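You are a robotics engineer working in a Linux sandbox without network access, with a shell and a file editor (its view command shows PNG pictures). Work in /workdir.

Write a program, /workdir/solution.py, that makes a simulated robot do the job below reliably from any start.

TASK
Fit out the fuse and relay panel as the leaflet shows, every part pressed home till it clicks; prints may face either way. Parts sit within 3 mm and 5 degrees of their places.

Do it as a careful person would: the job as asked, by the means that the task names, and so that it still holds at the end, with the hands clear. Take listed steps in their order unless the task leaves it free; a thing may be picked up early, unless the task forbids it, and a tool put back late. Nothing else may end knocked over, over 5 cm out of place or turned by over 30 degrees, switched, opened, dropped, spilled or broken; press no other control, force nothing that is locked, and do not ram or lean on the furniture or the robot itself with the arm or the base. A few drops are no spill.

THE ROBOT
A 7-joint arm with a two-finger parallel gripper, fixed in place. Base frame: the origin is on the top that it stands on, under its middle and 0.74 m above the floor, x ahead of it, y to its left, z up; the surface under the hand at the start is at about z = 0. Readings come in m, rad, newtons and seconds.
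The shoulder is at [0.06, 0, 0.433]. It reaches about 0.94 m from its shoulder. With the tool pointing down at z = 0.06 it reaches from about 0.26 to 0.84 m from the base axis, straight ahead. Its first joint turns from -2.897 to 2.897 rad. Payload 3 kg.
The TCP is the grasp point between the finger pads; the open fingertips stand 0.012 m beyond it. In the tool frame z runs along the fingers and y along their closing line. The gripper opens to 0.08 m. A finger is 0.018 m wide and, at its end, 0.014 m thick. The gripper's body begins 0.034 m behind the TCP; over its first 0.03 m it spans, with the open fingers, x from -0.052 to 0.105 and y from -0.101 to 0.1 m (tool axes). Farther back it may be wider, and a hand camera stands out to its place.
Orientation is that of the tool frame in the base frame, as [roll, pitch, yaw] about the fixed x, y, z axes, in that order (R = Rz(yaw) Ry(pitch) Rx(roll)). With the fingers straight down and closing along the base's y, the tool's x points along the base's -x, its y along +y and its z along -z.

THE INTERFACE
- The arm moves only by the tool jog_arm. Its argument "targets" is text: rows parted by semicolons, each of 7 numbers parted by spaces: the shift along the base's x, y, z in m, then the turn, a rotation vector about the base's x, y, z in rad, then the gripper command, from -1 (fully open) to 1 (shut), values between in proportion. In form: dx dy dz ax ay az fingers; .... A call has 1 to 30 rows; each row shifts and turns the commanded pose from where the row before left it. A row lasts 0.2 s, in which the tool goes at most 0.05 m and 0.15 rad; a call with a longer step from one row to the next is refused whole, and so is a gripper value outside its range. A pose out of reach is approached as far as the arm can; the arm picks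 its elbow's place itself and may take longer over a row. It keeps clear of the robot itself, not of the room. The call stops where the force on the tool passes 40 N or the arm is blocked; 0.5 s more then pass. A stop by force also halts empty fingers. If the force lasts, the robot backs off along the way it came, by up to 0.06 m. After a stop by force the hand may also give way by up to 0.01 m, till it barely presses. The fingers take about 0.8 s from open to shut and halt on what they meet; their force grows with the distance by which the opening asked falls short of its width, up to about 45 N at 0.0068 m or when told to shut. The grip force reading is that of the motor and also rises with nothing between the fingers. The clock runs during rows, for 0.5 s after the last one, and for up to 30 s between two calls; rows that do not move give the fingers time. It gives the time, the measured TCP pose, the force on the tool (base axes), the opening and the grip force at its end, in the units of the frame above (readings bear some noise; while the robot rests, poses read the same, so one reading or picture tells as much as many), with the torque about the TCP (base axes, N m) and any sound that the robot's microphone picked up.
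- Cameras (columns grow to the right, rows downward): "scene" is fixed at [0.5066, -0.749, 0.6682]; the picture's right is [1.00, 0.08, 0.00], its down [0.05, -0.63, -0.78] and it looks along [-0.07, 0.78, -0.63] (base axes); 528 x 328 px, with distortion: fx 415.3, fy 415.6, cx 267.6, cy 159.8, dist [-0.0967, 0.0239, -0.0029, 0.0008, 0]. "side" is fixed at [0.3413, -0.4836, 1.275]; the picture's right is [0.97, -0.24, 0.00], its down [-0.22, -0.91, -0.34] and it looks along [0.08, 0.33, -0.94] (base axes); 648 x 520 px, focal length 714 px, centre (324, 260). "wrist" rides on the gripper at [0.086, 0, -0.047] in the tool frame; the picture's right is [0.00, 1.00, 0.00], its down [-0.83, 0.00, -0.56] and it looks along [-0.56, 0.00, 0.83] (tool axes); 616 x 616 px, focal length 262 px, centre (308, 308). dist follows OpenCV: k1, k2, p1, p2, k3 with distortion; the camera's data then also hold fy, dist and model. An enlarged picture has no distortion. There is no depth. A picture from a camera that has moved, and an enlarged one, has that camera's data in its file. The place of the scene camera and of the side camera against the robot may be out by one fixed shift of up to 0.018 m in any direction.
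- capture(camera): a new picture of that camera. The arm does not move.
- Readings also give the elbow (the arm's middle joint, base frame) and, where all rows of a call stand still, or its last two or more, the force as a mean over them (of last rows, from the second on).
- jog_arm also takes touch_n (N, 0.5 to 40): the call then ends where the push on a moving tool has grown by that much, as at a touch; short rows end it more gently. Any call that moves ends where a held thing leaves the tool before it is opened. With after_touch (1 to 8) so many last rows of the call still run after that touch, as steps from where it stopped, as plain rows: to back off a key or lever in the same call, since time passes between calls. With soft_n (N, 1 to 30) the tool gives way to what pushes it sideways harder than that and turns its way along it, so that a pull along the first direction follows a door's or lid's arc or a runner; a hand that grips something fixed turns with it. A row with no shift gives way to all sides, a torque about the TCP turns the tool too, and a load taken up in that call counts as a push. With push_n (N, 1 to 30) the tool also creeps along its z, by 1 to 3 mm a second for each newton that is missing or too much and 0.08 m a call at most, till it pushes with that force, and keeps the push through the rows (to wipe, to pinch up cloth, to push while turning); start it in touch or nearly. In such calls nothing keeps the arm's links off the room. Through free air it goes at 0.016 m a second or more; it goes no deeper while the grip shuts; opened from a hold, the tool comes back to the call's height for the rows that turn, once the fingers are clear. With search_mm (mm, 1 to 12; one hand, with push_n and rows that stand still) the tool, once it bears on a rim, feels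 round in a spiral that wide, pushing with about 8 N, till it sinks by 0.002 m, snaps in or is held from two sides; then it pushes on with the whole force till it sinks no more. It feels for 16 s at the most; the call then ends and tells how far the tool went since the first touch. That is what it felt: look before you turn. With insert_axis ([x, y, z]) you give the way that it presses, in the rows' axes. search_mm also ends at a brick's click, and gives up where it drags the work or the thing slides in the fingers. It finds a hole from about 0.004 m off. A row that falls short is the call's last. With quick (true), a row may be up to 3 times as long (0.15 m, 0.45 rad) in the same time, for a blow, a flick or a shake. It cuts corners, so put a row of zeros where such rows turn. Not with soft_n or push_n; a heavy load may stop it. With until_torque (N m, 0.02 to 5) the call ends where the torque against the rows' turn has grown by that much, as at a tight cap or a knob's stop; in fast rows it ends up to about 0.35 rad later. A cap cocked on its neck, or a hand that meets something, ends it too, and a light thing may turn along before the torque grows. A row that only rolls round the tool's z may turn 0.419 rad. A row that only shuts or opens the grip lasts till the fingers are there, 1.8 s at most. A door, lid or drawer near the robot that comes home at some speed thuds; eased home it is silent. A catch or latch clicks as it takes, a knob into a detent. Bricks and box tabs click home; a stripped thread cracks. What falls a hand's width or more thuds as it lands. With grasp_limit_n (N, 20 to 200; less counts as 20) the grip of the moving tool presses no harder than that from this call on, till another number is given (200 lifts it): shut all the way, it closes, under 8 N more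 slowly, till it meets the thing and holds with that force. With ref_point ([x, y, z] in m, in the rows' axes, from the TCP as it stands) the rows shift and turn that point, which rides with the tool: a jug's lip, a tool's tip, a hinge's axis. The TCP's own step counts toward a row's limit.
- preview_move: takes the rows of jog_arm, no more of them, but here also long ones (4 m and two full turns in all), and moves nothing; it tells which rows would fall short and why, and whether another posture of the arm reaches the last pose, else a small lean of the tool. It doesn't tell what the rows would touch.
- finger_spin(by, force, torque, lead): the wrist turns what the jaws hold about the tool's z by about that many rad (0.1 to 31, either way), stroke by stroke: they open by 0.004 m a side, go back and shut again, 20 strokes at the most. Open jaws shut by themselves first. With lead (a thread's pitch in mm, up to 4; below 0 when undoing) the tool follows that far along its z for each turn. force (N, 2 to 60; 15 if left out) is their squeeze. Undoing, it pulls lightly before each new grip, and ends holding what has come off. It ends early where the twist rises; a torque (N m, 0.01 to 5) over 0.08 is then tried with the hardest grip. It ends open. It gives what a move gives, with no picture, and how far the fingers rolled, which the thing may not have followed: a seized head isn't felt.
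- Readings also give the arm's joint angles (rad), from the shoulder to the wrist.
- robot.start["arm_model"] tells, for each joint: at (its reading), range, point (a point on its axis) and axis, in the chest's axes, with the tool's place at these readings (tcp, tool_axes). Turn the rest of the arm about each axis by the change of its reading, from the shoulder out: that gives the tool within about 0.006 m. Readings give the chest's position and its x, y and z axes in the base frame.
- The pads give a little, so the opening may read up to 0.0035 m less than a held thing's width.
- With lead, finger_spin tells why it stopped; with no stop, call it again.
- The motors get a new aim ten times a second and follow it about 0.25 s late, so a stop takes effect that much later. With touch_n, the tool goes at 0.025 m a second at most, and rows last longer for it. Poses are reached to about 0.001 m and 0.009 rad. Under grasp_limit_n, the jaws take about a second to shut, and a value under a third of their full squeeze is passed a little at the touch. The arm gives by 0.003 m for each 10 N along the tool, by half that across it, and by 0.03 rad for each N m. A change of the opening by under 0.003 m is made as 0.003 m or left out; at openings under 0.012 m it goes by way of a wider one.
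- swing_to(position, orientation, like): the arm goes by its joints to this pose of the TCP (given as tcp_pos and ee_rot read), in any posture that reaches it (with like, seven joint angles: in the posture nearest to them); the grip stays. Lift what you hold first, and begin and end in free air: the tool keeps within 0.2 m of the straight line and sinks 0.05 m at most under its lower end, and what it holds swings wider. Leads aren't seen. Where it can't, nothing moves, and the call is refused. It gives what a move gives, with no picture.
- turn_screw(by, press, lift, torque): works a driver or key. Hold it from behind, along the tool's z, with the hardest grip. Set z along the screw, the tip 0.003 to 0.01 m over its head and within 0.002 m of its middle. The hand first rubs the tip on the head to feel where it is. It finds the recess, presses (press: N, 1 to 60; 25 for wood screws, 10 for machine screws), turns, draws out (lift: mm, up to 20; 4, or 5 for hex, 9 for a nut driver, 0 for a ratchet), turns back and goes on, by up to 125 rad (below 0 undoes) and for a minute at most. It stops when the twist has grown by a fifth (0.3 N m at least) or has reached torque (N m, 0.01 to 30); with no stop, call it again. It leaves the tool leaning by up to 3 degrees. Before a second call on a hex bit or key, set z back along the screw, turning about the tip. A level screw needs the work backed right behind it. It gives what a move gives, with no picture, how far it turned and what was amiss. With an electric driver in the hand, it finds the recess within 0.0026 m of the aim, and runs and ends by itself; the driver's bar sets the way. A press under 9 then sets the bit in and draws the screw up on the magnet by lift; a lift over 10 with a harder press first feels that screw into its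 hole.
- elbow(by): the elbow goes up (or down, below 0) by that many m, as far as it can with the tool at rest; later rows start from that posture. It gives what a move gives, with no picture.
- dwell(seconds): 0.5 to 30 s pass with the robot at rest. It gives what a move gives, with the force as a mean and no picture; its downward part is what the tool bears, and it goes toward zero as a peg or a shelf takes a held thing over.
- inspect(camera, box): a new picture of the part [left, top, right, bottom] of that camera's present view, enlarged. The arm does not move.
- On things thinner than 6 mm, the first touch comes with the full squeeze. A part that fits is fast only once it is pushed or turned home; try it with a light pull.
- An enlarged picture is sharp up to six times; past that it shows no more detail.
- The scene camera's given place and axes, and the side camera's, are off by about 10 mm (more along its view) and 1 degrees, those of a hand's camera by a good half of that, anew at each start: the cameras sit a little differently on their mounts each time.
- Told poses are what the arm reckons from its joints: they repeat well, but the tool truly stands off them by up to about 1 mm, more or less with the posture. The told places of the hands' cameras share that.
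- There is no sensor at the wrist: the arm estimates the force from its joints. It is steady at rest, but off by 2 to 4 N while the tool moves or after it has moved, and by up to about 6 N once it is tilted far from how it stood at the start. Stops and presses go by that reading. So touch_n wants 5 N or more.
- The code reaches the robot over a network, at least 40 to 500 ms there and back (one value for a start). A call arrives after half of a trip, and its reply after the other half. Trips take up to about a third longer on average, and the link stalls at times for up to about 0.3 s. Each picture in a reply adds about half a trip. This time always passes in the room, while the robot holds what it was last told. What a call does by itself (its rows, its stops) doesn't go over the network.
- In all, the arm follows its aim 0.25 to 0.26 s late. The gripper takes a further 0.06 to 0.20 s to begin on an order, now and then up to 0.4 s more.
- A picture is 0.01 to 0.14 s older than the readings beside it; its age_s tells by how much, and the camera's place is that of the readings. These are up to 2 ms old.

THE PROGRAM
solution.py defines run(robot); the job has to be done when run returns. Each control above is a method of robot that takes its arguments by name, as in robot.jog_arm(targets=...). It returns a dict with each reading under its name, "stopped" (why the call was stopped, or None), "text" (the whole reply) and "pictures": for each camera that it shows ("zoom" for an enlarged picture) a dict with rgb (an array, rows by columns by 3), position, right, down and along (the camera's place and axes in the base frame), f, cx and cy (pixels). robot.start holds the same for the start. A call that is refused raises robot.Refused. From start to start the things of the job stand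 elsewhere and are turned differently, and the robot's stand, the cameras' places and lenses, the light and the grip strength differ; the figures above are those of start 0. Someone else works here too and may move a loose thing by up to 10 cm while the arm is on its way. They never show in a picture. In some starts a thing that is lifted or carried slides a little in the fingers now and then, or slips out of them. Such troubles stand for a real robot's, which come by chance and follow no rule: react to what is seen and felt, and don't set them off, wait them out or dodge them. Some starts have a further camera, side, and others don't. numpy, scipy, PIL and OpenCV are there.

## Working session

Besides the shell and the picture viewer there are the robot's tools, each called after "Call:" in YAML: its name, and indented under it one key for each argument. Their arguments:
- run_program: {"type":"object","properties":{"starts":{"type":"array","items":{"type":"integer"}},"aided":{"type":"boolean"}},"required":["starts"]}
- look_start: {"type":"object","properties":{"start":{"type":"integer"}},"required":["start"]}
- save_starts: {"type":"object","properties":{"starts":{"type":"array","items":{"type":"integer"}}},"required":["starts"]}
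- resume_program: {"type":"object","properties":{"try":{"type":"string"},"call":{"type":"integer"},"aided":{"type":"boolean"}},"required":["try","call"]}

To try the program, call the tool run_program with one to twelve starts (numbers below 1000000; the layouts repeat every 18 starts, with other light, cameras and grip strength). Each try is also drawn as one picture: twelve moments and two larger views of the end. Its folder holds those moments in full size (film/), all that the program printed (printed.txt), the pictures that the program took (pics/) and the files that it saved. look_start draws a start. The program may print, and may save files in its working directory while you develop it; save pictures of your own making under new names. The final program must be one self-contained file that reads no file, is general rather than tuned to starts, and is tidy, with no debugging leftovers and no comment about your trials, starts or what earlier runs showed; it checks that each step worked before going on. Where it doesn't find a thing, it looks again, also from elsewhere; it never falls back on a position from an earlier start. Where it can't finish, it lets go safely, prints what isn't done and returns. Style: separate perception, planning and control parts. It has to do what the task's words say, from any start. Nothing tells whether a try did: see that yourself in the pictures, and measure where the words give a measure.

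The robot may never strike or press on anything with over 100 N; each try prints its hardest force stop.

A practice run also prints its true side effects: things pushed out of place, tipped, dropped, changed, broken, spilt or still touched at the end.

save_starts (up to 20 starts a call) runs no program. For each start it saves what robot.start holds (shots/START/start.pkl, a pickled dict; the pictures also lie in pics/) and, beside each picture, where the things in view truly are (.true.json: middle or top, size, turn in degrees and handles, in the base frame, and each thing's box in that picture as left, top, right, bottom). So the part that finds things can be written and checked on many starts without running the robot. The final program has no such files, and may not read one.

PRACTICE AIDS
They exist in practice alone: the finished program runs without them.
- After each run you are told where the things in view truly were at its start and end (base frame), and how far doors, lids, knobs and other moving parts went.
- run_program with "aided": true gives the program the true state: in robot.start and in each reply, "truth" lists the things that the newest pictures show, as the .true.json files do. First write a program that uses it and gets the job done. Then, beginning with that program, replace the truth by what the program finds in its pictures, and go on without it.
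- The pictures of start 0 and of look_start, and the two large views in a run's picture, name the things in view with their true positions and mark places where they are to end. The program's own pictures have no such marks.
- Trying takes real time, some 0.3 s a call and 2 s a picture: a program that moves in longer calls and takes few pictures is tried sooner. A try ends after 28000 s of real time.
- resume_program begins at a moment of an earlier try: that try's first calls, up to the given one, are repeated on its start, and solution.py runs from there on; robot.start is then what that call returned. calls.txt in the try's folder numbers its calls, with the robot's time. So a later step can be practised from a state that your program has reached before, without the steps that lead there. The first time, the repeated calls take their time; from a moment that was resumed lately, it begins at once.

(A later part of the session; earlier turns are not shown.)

```bash
cd /workdir; wc -l dev/src/*.py; cat dev/src/00_head.py dev/src/10_geometry.py dev/src/15_shape.py
```

```text
   13 dev/src/00_head.py
  144 dev/src/10_geometry.py
   75 dev/src/15_shape.py
   92 dev/src/20_kit.py
  159 dev/src/30_view.py
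  110 dev/src/32_scene.py
  244 dev/src/34_fit.py
   97 dev/src/36_survey.py
   44 dev/src/40_bench.py
  143 dev/src/50_arm.py
   42 dev/src/55_views.py
  209 dev/src/60_holds.py
   78 dev/src/70_driver.py
  109 dev/src/75_looking.py
 1559 total
"""Fits out the fuse and relay panel."""
import itertools

import cv2
import numpy as np
from numpy.linalg import inv, norm
from scipy import ndimage
from scipy.optimize import least_squares
from scipy.spatial import ConvexHull
from scipy.spatial.transform import Rotation

MM = 0.001
DEG = np.pi / 180
# ======================================================================================
# Geometry
# ======================================================================================

X, Y, Z = np.eye(3)
CORNERS = np.array(list(itertools.product((-1, 1), repeat=3)), float)


def unit(v):
    v = np.asarray(v, float)
    return v / np.linalg.norm(v, axis=-1, keepdims=True)


def pose(place=(0, 0, 0), axes=np.eye(3)):
    """A 4 x 4 pose, or a stack of them."""
    place, axes = np.asarray(place, float), np.asarray(axes, float)
    result = np.zeros(np.broadcast_shapes(place.shape[:-1], axes.shape[:-2]) + (4, 4))
    result[..., :3, :3], result[..., :3, 3], result[..., 3, 3] = axes, place, 1
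    return result


def turn(vector):
    """The pose that turns by a rotation vector, or a stack of them."""
    vector = np.asarray(vector, float)
    axes = Rotation.from_rotvec(vector.reshape(-1, 3)).as_matrix()
    return pose(axes=axes.reshape(vector.shape[:-1] + (3, 3)))


def flat_pose(x, y, yaw, z=0.0):
    return pose((x, y, z)) @ turn(Z * yaw)


def nudged(frame, step):
    """The frame after a shift step[:3] and a turn step[3:], both in its own axes."""
    step = np.asarray(step, float)
    return frame @ pose(step[..., :3]) @ turn(step[..., 3:])


def apply(frame, points):
    return points @ np.swapaxes(frame[..., :3, :3], -1, -2) + frame[..., None, :3, 3]


def difference(goal, frame):
    """The shift and the rotation vector, in base axes, that take frame to goal."""
    spin = goal[..., :3, :3] @ np.swapaxes(frame[..., :3, :3], -1, -2)
    return goal[..., :3, 3] - frame[..., :3, 3], Rotation.from_matrix(spin).as_rotvec()


def swing_between(start, end):
    """The rotation vector of the shortest turn from one direction to another."""
    across = np.cross(unit(start), unit(end))
    return across / max(norm(across), 1e-9) * np.arctan2(norm(across), unit(start) @ unit(end))


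def heading(vector):
    return np.arctan2(vector[..., 1], vector[..., 0])


def wrapped(angle):
    return (angle + np.pi) % (2 * np.pi) - np.pi


class Boxes:
    """A set of oriented boxes."""

    def __init__(self, frames=(), halves=()):
        self.frames = np.array(frames, float).reshape(-1, 4, 4)
        self.halves = np.array(halves, float).reshape(-1, 3)

    @classmethod
    def spanning(cls, *spans):
        """Boxes along the axes, each given as x0, x1, y0, y1, z0, z1 in millimetres."""
        spans = np.array(spans, float).reshape(-1, 3, 2) * MM
        return cls(pose(spans.mean(2)), np.abs(spans[..., 1] - spans[..., 0]) / 2)

    def __add__(self, other):
        return Boxes(np.concatenate([self.frames, other.frames]),
                     np.concatenate([self.halves, other.halves]))

    def __getitem__(self, which):
        return Boxes(self.frames[which], self.halves[which])

    def __len__(self):
        return len(self.halves)

    def at(self, frame):
        return Boxes(frame @ self.frames, self.halves)

    def grown(self, margin):
        return Boxes(self.frames, self.halves + margin)

    def corners(self):
        return apply(self.frames, CORNERS * self.halves[:, None])

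    def distances(self, points):
        """From each of the points (..., 3) to each box."""
        local = np.einsum('...i,mij->...mj', points, self.frames[:, :3, :3], optimize=True)
        local -= np.einsum('mi,mij->mj', self.frames[:, :3, 3], self.frames[:, :3, :3])
        return np.linalg.norm(np.maximum(np.abs(local) - self.halves, 0), axis=-1)

    def near(self, place, reach):
        return self[self.distances(place) < reach]

    def crossings(self, points, rays):
        """How far along each ray its line enters and leaves each box; it enters later if it misses."""
        axes = self.frames[:, :3, :3].transpose(1, 0, 2).reshape(3, -1)
        local = (points @ axes).reshape(len(points), len(self), 3) - np.einsum(
            'mi,mij->mj', self.frames[:, :3, 3], self.frames[:, :3, :3])
        slope = 1 / ((rays @ axes).reshape(len(rays), len(self), 3) + 1e-12)
        middle, spread = -local * slope, self.halves * np.abs(slope)
        return (middle - spread).max(axis=2), (middle + spread).min(axis=2)

    def block(self, points, rays):
        """Which of the rays from the points meet a box."""
        enter, leave = self.crossings(points, rays)
        return np.any((enter < leave) & (leave > 0), axis=1)

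    def clearance(self, body, frames, horizon=0.03):
        """The least gap between these boxes and the boxes of body, at each of its frames."""
        if len(frames) > 300:
            return np.concatenate([self.clearance(body, some, horizon) for some in np.array_split(frames, 2)])
        moved = frames[:, None] @ body.frames
        result = np.full(len(frames), horizon)
        radius = np.linalg.norm(body.halves, axis=1)
        n, k, m = np.nonzero(self.distances(moved[..., :3, 3]) - radius[:, None] < horizon)
        np.minimum.at(result, n, box_gaps(moved[n, k], body.halves[k], self.frames[m], self.halves[m]))
        return result


def box_gaps(frame_a, half_a, frame_b, half_b):
    """The widest gap along a separating axis for pairs of boxes; below zero where they overlap."""
    back = np.swapaxes(frame_a[:, :3, :3], 1, 2)
    spin = back @ frame_b[:, :3, :3]
    shift = np.einsum('nij,nj->ni', back, frame_b[:, :3, 3] - frame_a[:, :3, 3])
    size = np.abs(spin)
    faces_a = np.abs(shift) - half_a - np.einsum('nij,nj->ni', size, half_b)
    faces_b = np.abs(np.einsum('ni,nij->nj', shift, spin)) - half_b - np.einsum('ni,nij->nj', half_a, size)
    one, two = [1, 2, 0], [2, 0, 1]
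    edges = (np.abs(shift[:, two, None] * spin[:, one] - shift[:, one, None] * spin[:, two])
             - half_a[:, one, None] * size[:, two] - half_a[:, two, None] * size[:, one]
             - half_b[:, None, one] * size[:, :, two] - half_b[:, None, two] * size[:, :, one])
    sine = np.sqrt(np.maximum(1 - spin ** 2, 1e-12))
    edges = np.where(sine > 0.02, edges / sine, -1).reshape(-1, 9)
    return np.concatenate([faces_a, faces_b, edges], axis=1).max(axis=1)
class Shape:
    """A thing made of convex pieces, each given by its corners, and points along their edges."""

    def __init__(self, body, pins=(), spacing=2 * MM):
        pieces = [*body, *pins]
        hulls = [ConvexHull(corners) for corners in pieces]
        self.planes = [np.unique(hull.equations.round(7), axis=0) for hull in hulls]
        self.solid = Boxes.spanning(*[np.transpose([hull.min_bound, hull.max_bound]) / MM for hull in hulls])
        self.body, self.corners = self.solid[:len(body)], np.concatenate(pieces)
        low, high = np.concatenate(body).min(axis=0), np.concatenate(body).max(axis=0)
        self.size, self.middle = high - low, (low + high) / 2
        rows = [(*row, n >= len(body)) for n, hull in enumerate(hulls) for row in edge_points(hull, spacing)]
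        points, _, ones, twos, _ = map(np.array, zip(*rows))
        probes = points + unit(ones + twos) * 0.15 * MM
        free = np.all([np.any(probes @ planes[:, :3].T + planes[:, 3] > 0, axis=1) for planes in self.planes], axis=0)
        self.points, self.alongs, self.ones, self.twos, self.on_pin = (np.array(item)[free] for item in zip(*rows))
        self.sharp = (np.sum(self.ones * self.twos, axis=1) < 0.9) & ~self.on_pin

    def bearing(self, axis):
        """The middle and the half sides of the patch that a finger bears on, as it closes along an axis."""
        heights = self.corners @ np.abs(axis)
        patch = self.corners[heights < heights.min() + 0.6 * MM]
        return (patch.max(axis=0) + patch.min(axis=0)) / 2, np.maximum(np.ptp(patch, axis=0) / 2, 1.2 * MM)

    def edges(self, eye):
        """The edges seen from an eye: places, directions along and across, which are outlines, which pins."""
        rays = unit(eye - self.points)
        one, two = np.sum(self.ones * rays, axis=1) > 0, np.sum(self.twos * rays, axis=1) > 0
        seen = np.flatnonzero(((one != two) | (one & self.sharp)) & (np.abs(np.sum(self.alongs * rays, axis=1)) < 0.93))
        rays, places, alongs = rays[seen], self.points[seen], self.alongs[seen]
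        outward, across = unit(self.ones + self.twos)[seen], unit(np.cross(alongs, rays))
        across *= np.sign(np.sum(across * outward, axis=1))[:, None]
        rim = (one != two)[seen]
        probes = places + (across * rim[:, None] + outward) * 0.1 * MM
        bare = np.ones(len(seen), bool)
        for planes in self.planes:
            slope = rays @ planes[:, :3].T + 1e-12
            reach = -(probes @ planes[:, :3].T + planes[:, 3]) / slope
            enter, leave = np.where(slope < 0, reach, -1).max(axis=1), np.where(slope > 0, reach, 1).min(axis=1)
            rim &= enter > leave
            bare &= (enter > leave) | (leave < 0)
        return places[bare], alongs[bare], across[bare], rim[bare], self.on_pin[seen][bare]


def edge_points(hull, spacing):
    """Points on a hull's edges, each with the edge's direction and the normals of its two faces."""
    normals = hull.equations[:, :3]
    for face, corner in np.ndindex(len(normals), 3):
        other = hull.neighbors[face, corner]
        if face < other and normals[face] @ normals[other] < 0.999:
            a, b = hull.points[np.delete(hull.simplices[face], corner)]
            count = int(norm(b - a) / spacing + 0.3)
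            for n in range(count):
                yield a + (b - a) * (n + 0.5) / count, unit(b - a), normals[face], normals[other]


def cuboid(width, depth, low, high, x=0.0, y=0.0):
    """Corners, from sizes in millimetres."""
    return (CORNERS * [width, depth, high - low] / 2 + [x, y, (low + high) / 2]) * MM


def bevelled(width, depth, low, high, bevel):
    return np.concatenate([cuboid(width, depth - 2 * bevel, low + bevel, high - bevel),
                           cuboid(width - 2 * bevel, depth, low + bevel, high - bevel),
                           cuboid(width - 2 * bevel, depth - 2 * bevel, low, high)])


def blade(width, length, x, y):
    return np.concatenate([cuboid(width, 0.7, 2 - length, 0, x, y), cuboid(width - 1.7, 0.7, -length, 0, x, y)])


def turned(*rings):
    """Corners of a round piece, from the radius and the height of each ring in millimetres."""
    angles = np.arange(24) * np.pi / 12
    return np.array([(r * np.cos(a), r * np.sin(a), z) for r, z in rings for a in angles]) * MM
```

```bash
cd /workdir; cat dev/src/20_kit.py dev/src/30_view.py
```

```text
# ======================================================================================
# The kit. The panel's frame lies on the table under its middle; x runs along the fuse
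# row toward the test port and y toward the relay row.
# ======================================================================================

DECK = 35 * MM

# The white words on the panel: where their ink is centred, and its spread along x and y.
LABELS = np.array([
    (-72.45, 11.56, 5.34, 1.16), (-33.93, 11.46, 4.31, 1.04), (5.98, 8.34, 5.76, 1.11),
    (58.80, 10.49, 8.08, 1.17), (51.65, -33.05, 5.50, 1.23), (78.74, -33.81, 3.96, 1.22),
    (-73.12, -46.43, 2.54, 1.98), (-54.18, -45.81, 2.00, 2.09), (-35.21, -46.12, 2.53, 2.07),
    (-16.29, -46.25, 2.66, 2.05), (2.89, -46.25, 2.86, 2.03), (21.67, -46.18, 2.96, 2.00)]) * MM

PANEL = Boxes.spanning(
    (-111.5, 111.5, -62, 62, 0, 8), (-93.7, 93.7, -51.8, 51.8, 0, 35), (-82.5, 31.5, -36, -10, 0, 37.3),
    (-87, -57, 15, 41, 0, 45.5), (-49, -19, 15, 41, 0, 45.5), (-10, 22, 12, 44, 0, 45.5),
    (33, 85, 14, 42, 0, 45.5), (40, 64, -29.5, -10.5, 0, 45.5),
    (94, 110, -42, 58, 0, 22), (56, 100, 50, 67, 0, 28),
    *[(x - 5, x + 5, y - 5, y + 5, 0, 13) for x in (-104, 104) for y in (-54, 54)])

# The leaflet's frame lies under the middle of its foot.
PAGE = Shape([apply(turn(-X * 29 * DEG), cuboid(421, 2, 3, 304, y=1))], (), 12 * MM)
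LEAFLET = Boxes.spanning((-213, 213, -2, 170, 0, 306)).at(turn(-X * 29 * DEG))

BOARDS = [Shape([cuboid(170, 140, 0, 8)] + [cuboid(*size, 7.5, height, *place) for size, place in holders], (), 6 * MM)
          for height, holders in (
              (17, [((11.5, 23.3), (x, y)) for x in (-55, 0, 55) for y in (-1, -45)]),
              (19, [((47.6, 23.6), (-40, 36)), ((27.6, 27.6), (50, 36)), ((15.5, 15.5), (8, 0)),
                    ((25.6, 21.6), (-55, -42)), ((19.6, 14.6), (0, -42)), ((25.6, 21.6), (55, -42))]))]


class Kind:
    """A part of the kit. Its frame lies where its pins leave it, with z toward its head."""

    def __init__(self, name, shape, hue, home, proud):
        self.name, self.shape, self.hue, self.proud = name, shape, np.array(hue), proud * MM
        self.home = flat_pose(home[0] * MM, home[1] * MM, home[3] * DEG, home[2] * MM)


def block(width, depth, height, blades, bevel=1.0):
    """A relay or the like, with blades at these places across its depth."""
    return Shape([bevelled(width, depth, 0, height, bevel)], [blade(6.3, 9, 0, y) for y in blades], 2.5 * MM)


FUSE = Shape([bevelled(19.1, 5, 9.7, 12.5, 0.5), bevelled(18.4, 4.2, 0, 10.2, 0.5)],
             [blade(5.3, 6.5, x, 0) for x in (-4.65, 4.65)], 1.6 * MM)
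RELAY = block(24, 20, 28, (-4.8, 4.8))
BUNG = Shape([turned((8.5, 0), (8.5, 11.1), (7, 13.3)), turned((4.5, 0), (4.5, -6.5), (3.3, -8))], (), 1.5 * MM)
COVER = Shape([cuboid(121, 33, 0, 20)], (), 4 * MM)

# In the leaflet's order. A hue is log(red / green) and log(blue / green), less the table's.
KIT = [
    Kind('5 A fuse', FUSE, (0.08, -0.16), (-73, -23, 36.2, 90), 3.6),
    Kind('10 A fuse', FUSE, (1.41, -0.01), (-54, -23, 36.2, 90), 3.6),
    Kind('20 A fuse', FUSE, (0.2, -2.0), (-35, -23, 36.2, 90), 3.6),
    Kind('15 A fuse', FUSE, (-0.68, 0.84), (-16, -23, 36.2, 90), 3.6),
    Kind('7.5 A fuse', FUSE, (0.38, -0.35), (3, -23, 36.2, 90), 3.6),
    Kind('30 A fuse', FUSE, (-1.01, -0.49), (22, -23, 36.2, 90), 3.6),
    Kind('fuse cover', COVER, (-0.08, 0.11), (-25.5, -23, 35, 0), 3),
    Kind('starter relay', RELAY, (0.77, -0.97), (-72, 28, 35, 0), 6),
    Kind('lamp relay', RELAY, (-0.06, 0.14), (-34, 28, 35, 0), 6),
    Kind('flasher unit', block(26, 26, 34, (-5.8, 5.8), 1.5), (-0.02, 0.08), (6, 28, 35, 0), 6),
    Kind('ignition unit', block(46, 22, 42, (-4.6, 0, 4.6)), (-0.6, 0.81), (59, 28, 35, 0), 6),
    Kind('diode block', block(18, 13, 26, (-2.85, 2.85)), (-0.95, -0.47), (52, -20, 35, 0), 6),
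    Kind('test port bung', BUNG, (1.2, 0.02), (79, -20, 35, 0), 4)]
GREY = np.array([-0.06, 0.14])


def middle(shape, frame):
    return frame[..., :3, :3] @ shape.middle + frame[..., :3, 3]


def moved(shape, frame, move):
    """A shape's pose after a move about its middle, in its own axes."""
    return nudged(frame @ pose(shape.middle), move) @ pose(-shape.middle)


def squared(shape, frame):
    """The same pose, with a round part rolled so that its x is level."""
    return frame @ turn(Z * (heading(frame[2, :2]) - np.pi / 2)) if shape is BUNG else frame


def laid(shape, frame, floor):
    """The pose nearest to a given one at which a shape rests on a level floor."""
    frame = squared(shape, frame)
    up = frame[2, :3]
    face = np.sign(up) * (np.arange(3) == np.abs(up).argmax())
    if shape is FUSE and face[1]:
        face = face + 0.042 * Z
    frame = moved(shape, frame, [0, 0, 0, *swing_between(face, up)])
    return pose(Z * (floor - apply(frame, shape.corners)[:, 2].min())) @ frame
# ======================================================================================
# Perception: pictures
# ======================================================================================

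TO_TONE = np.array([[1 / 3, 1, 0], [1 / 3, -1, -1], [1 / 3, 0, 1]], np.float32)


class Mount:
    """Where the wrist camera sits on the tool: as told, and by how much that is out."""

    def __init__(self):
        self.samples = []
        self.error = np.eye(4)

    def note(self, tool, camera):
        self.samples.append(inv(tool) @ camera)

    def told(self):
        samples = np.array(self.samples)
        return pose(samples[:, :3, 3].mean(0), Rotation.from_matrix(samples[:, :3, :3]).mean().as_matrix())

    def true(self):
        return self.told() @ self.error


class View:
    """A picture with its camera."""

    def __init__(self, picture, mount=None):
        self.rgb = np.asarray(picture['rgb'])
        axes = np.transpose([picture['right'], picture['down'], picture['along']])
        self.told = pose(picture['position'], Rotation.from_matrix(axes).as_matrix())
        self.focal = np.array([picture['f'], picture.get('fy', picture['f'])])
        self.centre = np.array([picture['cx'], picture['cy']]) - 0.5
        self.lens = picture.get('dist')
        self.mount = mount
        self.blurred = {}
        self.hidden = np.zeros(self.rgb.shape[:2], bool)

    @property
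    def frame(self):
        return self.told if self.mount is None else self.told @ self.mount.error

    @property
    def eye(self):
        return self.frame[:3, 3]

    def project(self, points):
        """Columns and rows of points (..., 3); far outside the picture for those behind it."""
        frame = self.frame
        local = (points - frame[:3, 3]) @ frame[:3, :3]
        flat = local[..., :2] / np.maximum(local[..., 2:], 1e-3)
        if self.lens is not None:
            k1, k2, p1, p2, k3 = self.lens
            x, y = np.moveaxis(np.clip(flat, -1, 1), -1, 0)
            r = x * x + y * y
            gain = 1 + r * (k1 + r * (k2 + r * k3))
            flat = np.stack([x * gain + 2 * p1 * x * y + p2 * (r + 2 * x * x),
                             y * gain + 2 * p2 * x * y + p1 * (r + 2 * y * y)], axis=-1)
        return np.where(local[..., 2:] > 1e-3, flat * self.focal + self.centre, -1e4)

    def rays(self, pixels):
        flat = (np.asarray(pixels, float) - self.centre) / self.focal
        return np.concatenate([flat, np.ones_like(flat[..., :1])], axis=-1) @ self.frame[:3, :3].T

    def pixel_size(self, place):
        return (place - self.eye) @ self.frame[:3, 2] / self.focal[0]

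    def tones(self, pixels, softness):
        """Log brightness and hue at pixels, after a blur of about so many of them; nan where unseen."""
        octave = int(np.clip(np.round(2 * np.log2(max(softness, 0.7))), -1, 6))
        if octave not in self.blurred:
            self.blurred[octave] = np.dstack([cv2.GaussianBlur(self.rgb, (0, 0), 2 ** (octave / 2)),
                                              np.where(self.hidden, 0, 255).astype(np.uint8)])
        values = read(self.blurred[octave], pixels)
        tones = np.log(values[..., :3] + np.float32(3)) @ TO_TONE
        tones[values[..., 3] < 255] = np.nan
        return tones

    def hide(self, boxes):
        """From now on leave out what these boxes cover, and no more."""
        rows, columns = np.indices(np.array(self.hidden.shape) // 6) * 6 + 3
        rays = self.rays(np.column_stack([columns.ravel(), rows.ravel()]))
        covered = ndimage.binary_dilation(boxes.block(self.eye + 0 * rays, rays).reshape(rows.shape))
        self.hidden = cv2.resize(covered.astype(np.uint8), self.hidden.shape[::-1]) > 0
        self.blurred = {}

    def window(self, grid):
        """The rows and columns of a grid that the picture takes in, or None."""
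        pixels = self.project(grid.points[::4, ::4])
        inside = np.all((pixels > 0) & (pixels < self.hidden.shape[::-1]), axis=2)
        if not inside.any():
            return None
        spans = (np.flatnonzero(inside.any(axis=axis)) * 4 for axis in (1, 0))
        return tuple(slice(max(span[0] - 4, 0), span[-1] + 5) for span in spans)

    def shows(self, points, blockers):
        """Which of the points (n, 3) lie in the picture with none of the blockers before them."""
        pixels = self.project(points)
        inside = np.all((pixels > 2) & (pixels < np.array(self.rgb.shape[1::-1]) - 3), axis=1)
        inside[inside] = ~self.hidden[tuple(pixels[inside, ::-1].astype(int).T)]
        return inside & ~blockers.block(points, self.eye - points)

    def sample(self, image, points, outside=np.nan):
        """The values of an image of this view at the places where the points show."""
        return read(np.asarray(image, np.float32), self.project(points), outside)


def read(image, pixels, outside=0):
    """The values of an image at columns and rows (..., 2)."""
    flat = pixels.reshape(-1, 2).astype(np.float32)
    sheet = np.pad(flat, ((0, -len(flat) % 512), (0, 0))).reshape(-1, 512, 2)
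    values = cv2.remap(image, sheet, None, cv2.INTER_LINEAR,
                       borderMode=cv2.BORDER_CONSTANT, borderValue=(outside,) * 4)
    return values.reshape((-1,) + image.shape[2:])[:len(flat)].reshape(pixels.shape[:-1] + image.shape[2:])


class Grid:
    """A raster of points in the x-y plane of a frame."""

    def __init__(self, frame, half_x, half_y, step):
        self.frame, self.step = frame, step
        self.middle = np.round(np.array([half_x, half_y]) / step).astype(int)
        rows, columns = np.indices(2 * self.middle[::-1] + 1)
        self.points = self.place(np.stack([columns, rows], axis=-1))

    def place(self, cells):
        local = (np.asarray(cells) - self.middle) * self.step
        return local @ self.frame[:3, :2].T + self.frame[:3, 3]

    def cell(self, points):
        return (points - self.frame[:3, 3]) @ self.frame[:3, :2] / self.step + self.middle


def blur(image, sigma):
    return cv2.GaussianBlur(np.asarray(image, np.float32), (0, 0), sigma)


def best_match(grid, evidence, pattern, reach, yaws):
    """The level pose at which a pattern fits layers of evidence on a grid best, and the score.

    pattern(x, y) gives a weight for each layer at places in the thing's own frame.
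    """
    local = Grid(np.eye(4), reach, reach, grid.step).points
    best = (-np.inf, None)
    for yaw in yaws:
        x, y, _ = np.moveaxis(local @ turn(Z * yaw)[:3, :3], -1, 0)
        score = sum(cv2.filter2D(np.asarray(layer, np.float32), -1, np.asarray(weights, np.float32),
                                 borderType=cv2.BORDER_CONSTANT)
                    for layer, weights in zip(evidence, pattern(x, y)))
        _, top, _, cell = cv2.minMaxLoc(score)
        if top > best[0]:
            best = (top, pose(grid.place(cell), grid.frame[:3, :3]) @ turn(Z * yaw))
    return best[1], best[0]


def region(mask):
    """Weights that take the mean over a mask."""
    return mask / max(mask.sum(), 1)
```

```bash
cd /workdir; cat dev/src/40_bench.py dev/src/50_arm.py dev/src/55_views.py
```

```text
# ======================================================================================
# What is known of the bench
# ======================================================================================

class Bench:
    """Where things stand, in the base frame."""

    def __init__(self, panel):
        self.panel = panel
        self.table = None
        self.leaflet = None
        self.boards = {}
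        self.parts = {}
        self.fitted = []

    def place(self, x, y, z=0.0):
        return apply(self.panel, np.array([[x, y, z]]))[0]

    def home(self, kind):
        return self.panel @ kind.home

    def depth(self):
        """How far behind the panel the bench may be used: as far as the leaflet's prop."""
        return 0.3 if self.leaflet is None else apply(inv(self.panel), self.leaflet[None, :3, 3])[0, 1] + 0.19

    def screens(self):
        """The things that stand high enough to hide parts."""
        return STAND + (Boxes() if self.leaflet is None else LEAFLET.at(self.leaflet))

    def fixtures(self):
        return sum((BOARDS[n].solid.at(frame) for n, frame in self.boards.items()), PANEL.at(self.panel))

    def loose(self, *without):
        return sum((kind.shape.solid.at(frame) for kind, frame in self.parts.items() if kind not in without), Boxes())

    def room(self):
        """The top, and what the arm keeps out of: the back, the space over it and the unsurveyed corners."""
        back = self.depth() / MM
        return Boxes.spanning((-2000, 2000, -2000, 2000, -100, 0), (-2000, 2000, back, 1000, 0, 1500),
                              (-2000, 2000, back - 150, 1000, 560, 1500),
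                              (-2000, -445, 262, 1000, 0, 230), (445, 2000, 262, 1000, 0, 230)).at(self.panel)

    def obstacles(self, *without):
        return self.room() + self.screens() + self.fixtures() + self.loose(*without)
# ======================================================================================
# Planning: the arm
# ======================================================================================

PALM = (Boxes.spanning((-21, 21, -102, 102, -60, -34), (-33, 33, -104, 104, -108, -42),
                       (-52, -20, -40, 40, -100, -45))
        + Boxes.spanning((-15, 15, -18, 18, -14, 14)).at(pose((0.091, 0, -0.0635)) @ turn(-Y * 34 * DEG))
        + Boxes.spanning((20, 85, -10, 10, -105, -62)))
STAND = Boxes.spanning((-200, 149, -135, 218, 66, 104), (-130, 110, -90, 150, 0, 66),
                       (-90, 140, -100, 100, 100, 240), (-20, 135, -75, 75, 240, 400))


def fingers(opening, shut_to=None):
    """The fingers at an opening, or all that they sweep as they close to shut_to."""
    outer, inner = opening / 2 / MM, (opening if shut_to is None else shut_to) / 2 / MM
    steps = ((9, 14.3, -6, 12), (9, 18.5, -13, -6), (10, 23, -20, -13), (11, 31, -34, -20))
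    return Boxes.spanning(*[(-half, half, side * inner, side * (outer + thick), z0, z1)
                            for side in (-1, 1) for half, thick, z0, z1 in steps])


class Arm:
    """Kinematics of the arm, from the model that the robot gives of itself."""

    def __init__(self, start):
        model = start['arm_model']
        chest = pose(start['chest position'], np.transpose(start['chest axes']))
        self.rest = np.array(model['at'])
        self.low, self.high = np.array(model['range']).T
        self.points = apply(chest, np.array(model['point']))
        self.axes = unit(np.array(model['axis']) @ chest[:3, :3].T)
        self.tool = chest @ pose(model['tcp'], Rotation.from_matrix(np.transpose(model['tool_axes'])).as_matrix())
        self.cross = np.cross(np.eye(3), self.axes[:, None])
        self.shoulder = self.points[1]
        elbow, wrist, flange = self.points[[3, 5, 6]]
        bend, fore, side, along = self.axes[3:]
        head = flange - along * ((flange - wrist) @ along)
        balls = [(2, elbow - bend * 0.05, 0.066), (3, elbow + bend * 0.05, 0.066),
                 (4, wrist - fore * 0.30, 0.06), (4, wrist - fore * 0.23, 0.06),
                 (4, wrist - fore * 0.17 + side * 0.045, 0.05), (4, wrist - fore * 0.12 + side * 0.08, 0.04),
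                 (4, wrist - fore * 0.06 + side * 0.085, 0.045), (4, wrist + side * 0.07, 0.062),
                 (5, wrist, 0.06), (5, head - along * 0.035, 0.06), (5, head + along * 0.02, 0.058),
                 (6, head + along * 0.075, 0.058)]
        self.ball_links, self.ball_centres, self.ball_radii = map(np.array, zip(*balls))

    def links(self, joints):
        """How each link has moved since the rest posture, for a stack of postures."""
        angle = (joints - self.rest)[..., None, None]
        spin = np.eye(3) + np.sin(angle) * self.cross + (1 - np.cos(angle)) * (self.cross @ self.cross)
        moves = pose(self.points - np.einsum('njab,jb->nja', spin, self.points), spin)
        for j in range(1, 7):
            moves[:, j] = moves[:, j - 1] @ moves[:, j]
        return moves

    def tools(self, joints):
        return self.links(np.atleast_2d(joints))[:, 6] @ self.tool

    def jacobians(self, joints):
        """The tool's poses, and how they change with the joints (turns weighted by a lever)."""
        moves = self.links(joints)
        tools = moves[:, 6] @ self.tool
        axes = np.einsum('njab,jb->nja', moves[..., :3, :3], self.axes)
        points = np.einsum('njab,jb->nja', moves[..., :3, :3], self.points) + moves[..., :3, 3]
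        rows = np.concatenate([np.cross(axes, tools[:, None, :3, 3] - points), 0.25 * axes], axis=2)
        return tools, np.swapaxes(rows, 1, 2)

    def solve(self, goals, seeds, steps=12, swivel=None):
        """Postures near the seeds that put the tool at the goals, and which of them do."""
        joints = np.array(seeds, float)
        for step in range(steps + 1):
            tools, jacobian = self.jacobians(joints)
            shift, spin = difference(goals, tools)
            error = np.concatenate([shift, 0.25 * spin], axis=1)
            if step == steps:
                break
            damping = 2e-5 + 0.1 * np.sum(error ** 2, axis=1)[:, None, None]
            wish = np.zeros_like(joints)
            if swivel is not None and step < steps - 6:
                wish[:, 2] = 0.3 * (swivel - joints[:, 2])
                wish += np.maximum(self.low + 0.35 - joints, 0) - np.maximum(joints - self.high + 0.35, 0)
                error -= np.einsum('nij,nj->ni', jacobian, wish)
            square = jacobian @ np.swapaxes(jacobian, 1, 2) + damping * np.eye(6)
            change = wish + np.einsum('nij,ni->nj', jacobian, np.linalg.solve(square, error[..., None])[..., 0])
            change *= 0.5 / np.maximum(np.abs(change).max(axis=1, keepdims=True), 0.5)
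            joints = np.clip(joints + change, self.low + 0.04, self.high - 0.04)
        return joints, norm(error, axis=1) < 0.0005

    def postures(self, goals):
        """Several elbow-up postures for each goal: the goal's index and the joints."""
        starts = ((0, 0, 0.5), (0.5, -1.3, 0.8), (-0.5, 1.3, 0.8), (0.3, 2.2, 0.7), (-0.3, -2.2, 0.7))
        index = np.repeat(np.arange(len(goals)), len(starts))
        wrists = goals[index, :3, 3] - 0.2 * goals[index, :3, 2] - self.shoulder
        reach = np.clip(norm(wrists[:, :2], axis=1), 0.3, 0.75)
        seeds = np.zeros((len(index), 7))
        seeds[:, [2, 4, 5]] = np.tile(starts, (len(goals), 1))
        seeds[:, 1], seeds[:, 3] = 2.4 * reach - 0.7, 3.7 - 3.2 * reach
        seeds[:, 0] = heading(wrists) - seeds[:, 2] * np.cos(seeds[:, 1])
        left = np.swapaxes(self.tools(seeds)[:, :3, :3], 1, 2) @ goals[index, :3, :3]
        middle = (self.low[6] + self.high[6]) / 2
        roll = np.arctan2(left[:, 1, 0] - left[:, 0, 1], left[:, 0, 0] + left[:, 1, 1])
        seeds[:, 6] = middle + wrapped(roll - middle)
        joints, reached = self.solve(goals[index], seeds, steps=26, swivel=seeds[:, 2].copy())
        return index[reached], joints[reached]

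    def strain(self, joints):
        """How ill a posture is suited to fine moves."""
        slack = np.minimum(joints - self.low, self.high - joints)
        weakest = np.linalg.svd(self.jacobians(joints)[1], compute_uv=False)[:, -1]
        return (np.sum(np.maximum(0.35 - slack, 0) ** 2, axis=1) * 30 + 0.4 * joints[:, 2] ** 2
                + 0.08 * joints[:, 4] ** 2 + np.maximum(0.07 - weakest, 0) * 30)

    def clearance(self, joints, obstacles):
        """The least gap between the obstacles and the links."""
        moves = self.links(joints)[:, self.ball_links]
        centres = np.einsum('nkab,kb->nka', moves[..., :3, :3], self.ball_centres) + moves[..., :3, 3]
        return (obstacles.distances(centres).min(axis=2) - self.ball_radii).min(axis=1)

    def route(self, start, goal, hand, obstacles):
        """Postures, a short way apart, that lead clear of the obstacles to the goal; or None."""
        def gaps(joints):
            return np.minimum(self.clearance(joints, obstacles), obstacles.clearance(hand, self.tools(joints)))

        def leg(a, b, spacing):
            return np.linspace(a, b, int(np.abs(b - a).max() / spacing) + 2)[1:]

        def clear(a, b):
            joints = leg(a, b, 0.04)
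            tools = self.tools(joints)[:, :3, 3]
            wanted = [gap - 0.003 + 0.15 * norm(tools - end, axis=1) for gap, end in zip(end_gaps, ends)]
            return np.all(gaps(joints) >= np.minimum(np.minimum(*wanted), 0.025))

        end_gaps, ends = gaps(np.array([start, goal])), self.tools([start, goal])[:, :3, 3]
        if clear(start, goal):
            return list(leg(start, goal, 1.0))
        chance = np.random.default_rng(0)
        for spread in (0.15, 0.3, 0.6, 1.0):
            share = chance.uniform(0.1, 0.9, (150, 1))
            vias = start + share * (goal - start) + chance.normal(0, spread, (150, 7))
            vias = np.clip(vias, self.low + 0.1, self.high - 0.1)
            vias = vias[gaps(vias) >= 0.025]
            for via in vias[np.argsort(norm(vias - start, axis=1) + norm(vias - goal, axis=1))][:30]:
                if clear(start, via) and clear(via, goal):
                    return list(leg(start, via, 1.0)) + list(leg(via, goal, 1.0))
        return None
# ======================================================================================
# Planning: postures and places to look from
# ======================================================================================

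def best_posture(arm, goals, costs, hand, obstacles, joints_now, inertia=0.2, margin=0.02):
    """The cheapest goal that the arm reaches with room to spare: the goal and the joints."""
    free = np.flatnonzero(obstacles.clearance(hand, goals) >= margin)
    free = free[np.argsort(costs[free])]
    for batch in np.array_split(free, len(free) // 80 + 1):
        if not len(batch):
            continue
        index, joints = arm.postures(goals[batch])
        if len(index):
            total = (costs[batch[index]] + 0.5 * arm.strain(joints) + inertia * norm(joints - joints_now, axis=1)
                     + np.where(arm.clearance(joints, obstacles) >= margin, 0, np.inf))
            if np.isfinite(total.min()):
                return goals[batch[index[total.argmin()]]], joints[total.argmin()]
    return None


def lookouts(place, toward, distance, mount, blockers, roll=None):
    """Tool poses from which the camera sees a place, clear of the fingers, and their costs.

    The wish is a camera at that distance in the direction toward, seen from the place.
    """
    goals, costs = [], []
    around = np.arange(8) * np.pi / 4
    leans = [(0, 0)] + [(lean * DEG, side) for lean in (12, 25, 40) for side in around]
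    rolls = np.arange(12) * np.pi / 6
    aside = unit(np.cross(toward, X if abs(toward[0]) < 0.9 else Y))
    for lean, side in leans:
        ray = -Rotation.from_rotvec(lean * Rotation.from_rotvec(toward * side).apply(aside)).apply(toward)
        screened = blockers.grown(0.008).block((place - ray * 0.04)[None], -ray[None])[0]
        ups = np.stack([np.cos(rolls), np.sin(rolls), 0 * rolls], axis=1)
        rights = unit(np.cross(ups, ray))
        axes = np.stack([rights, np.cross(ray, rights), np.broadcast_to(ray, rights.shape)], axis=2)
        for stretch in (1, 1.35):
            cameras = pose(place - ray * distance * stretch, axes) @ turn(-X * 17 * DEG)
            goals.append(cameras @ inv(mount))
            unwished = 0 * rolls if roll is None else 0.8 * np.abs(wrapped(rolls - roll))
            costs.append(3 * lean + 2 * (stretch - 1) + 4 * screened + unwished + 0.5 * (1 + goals[-1][:, 2, 2]))
    return np.concatenate(goals), np.concatenate(costs)
```

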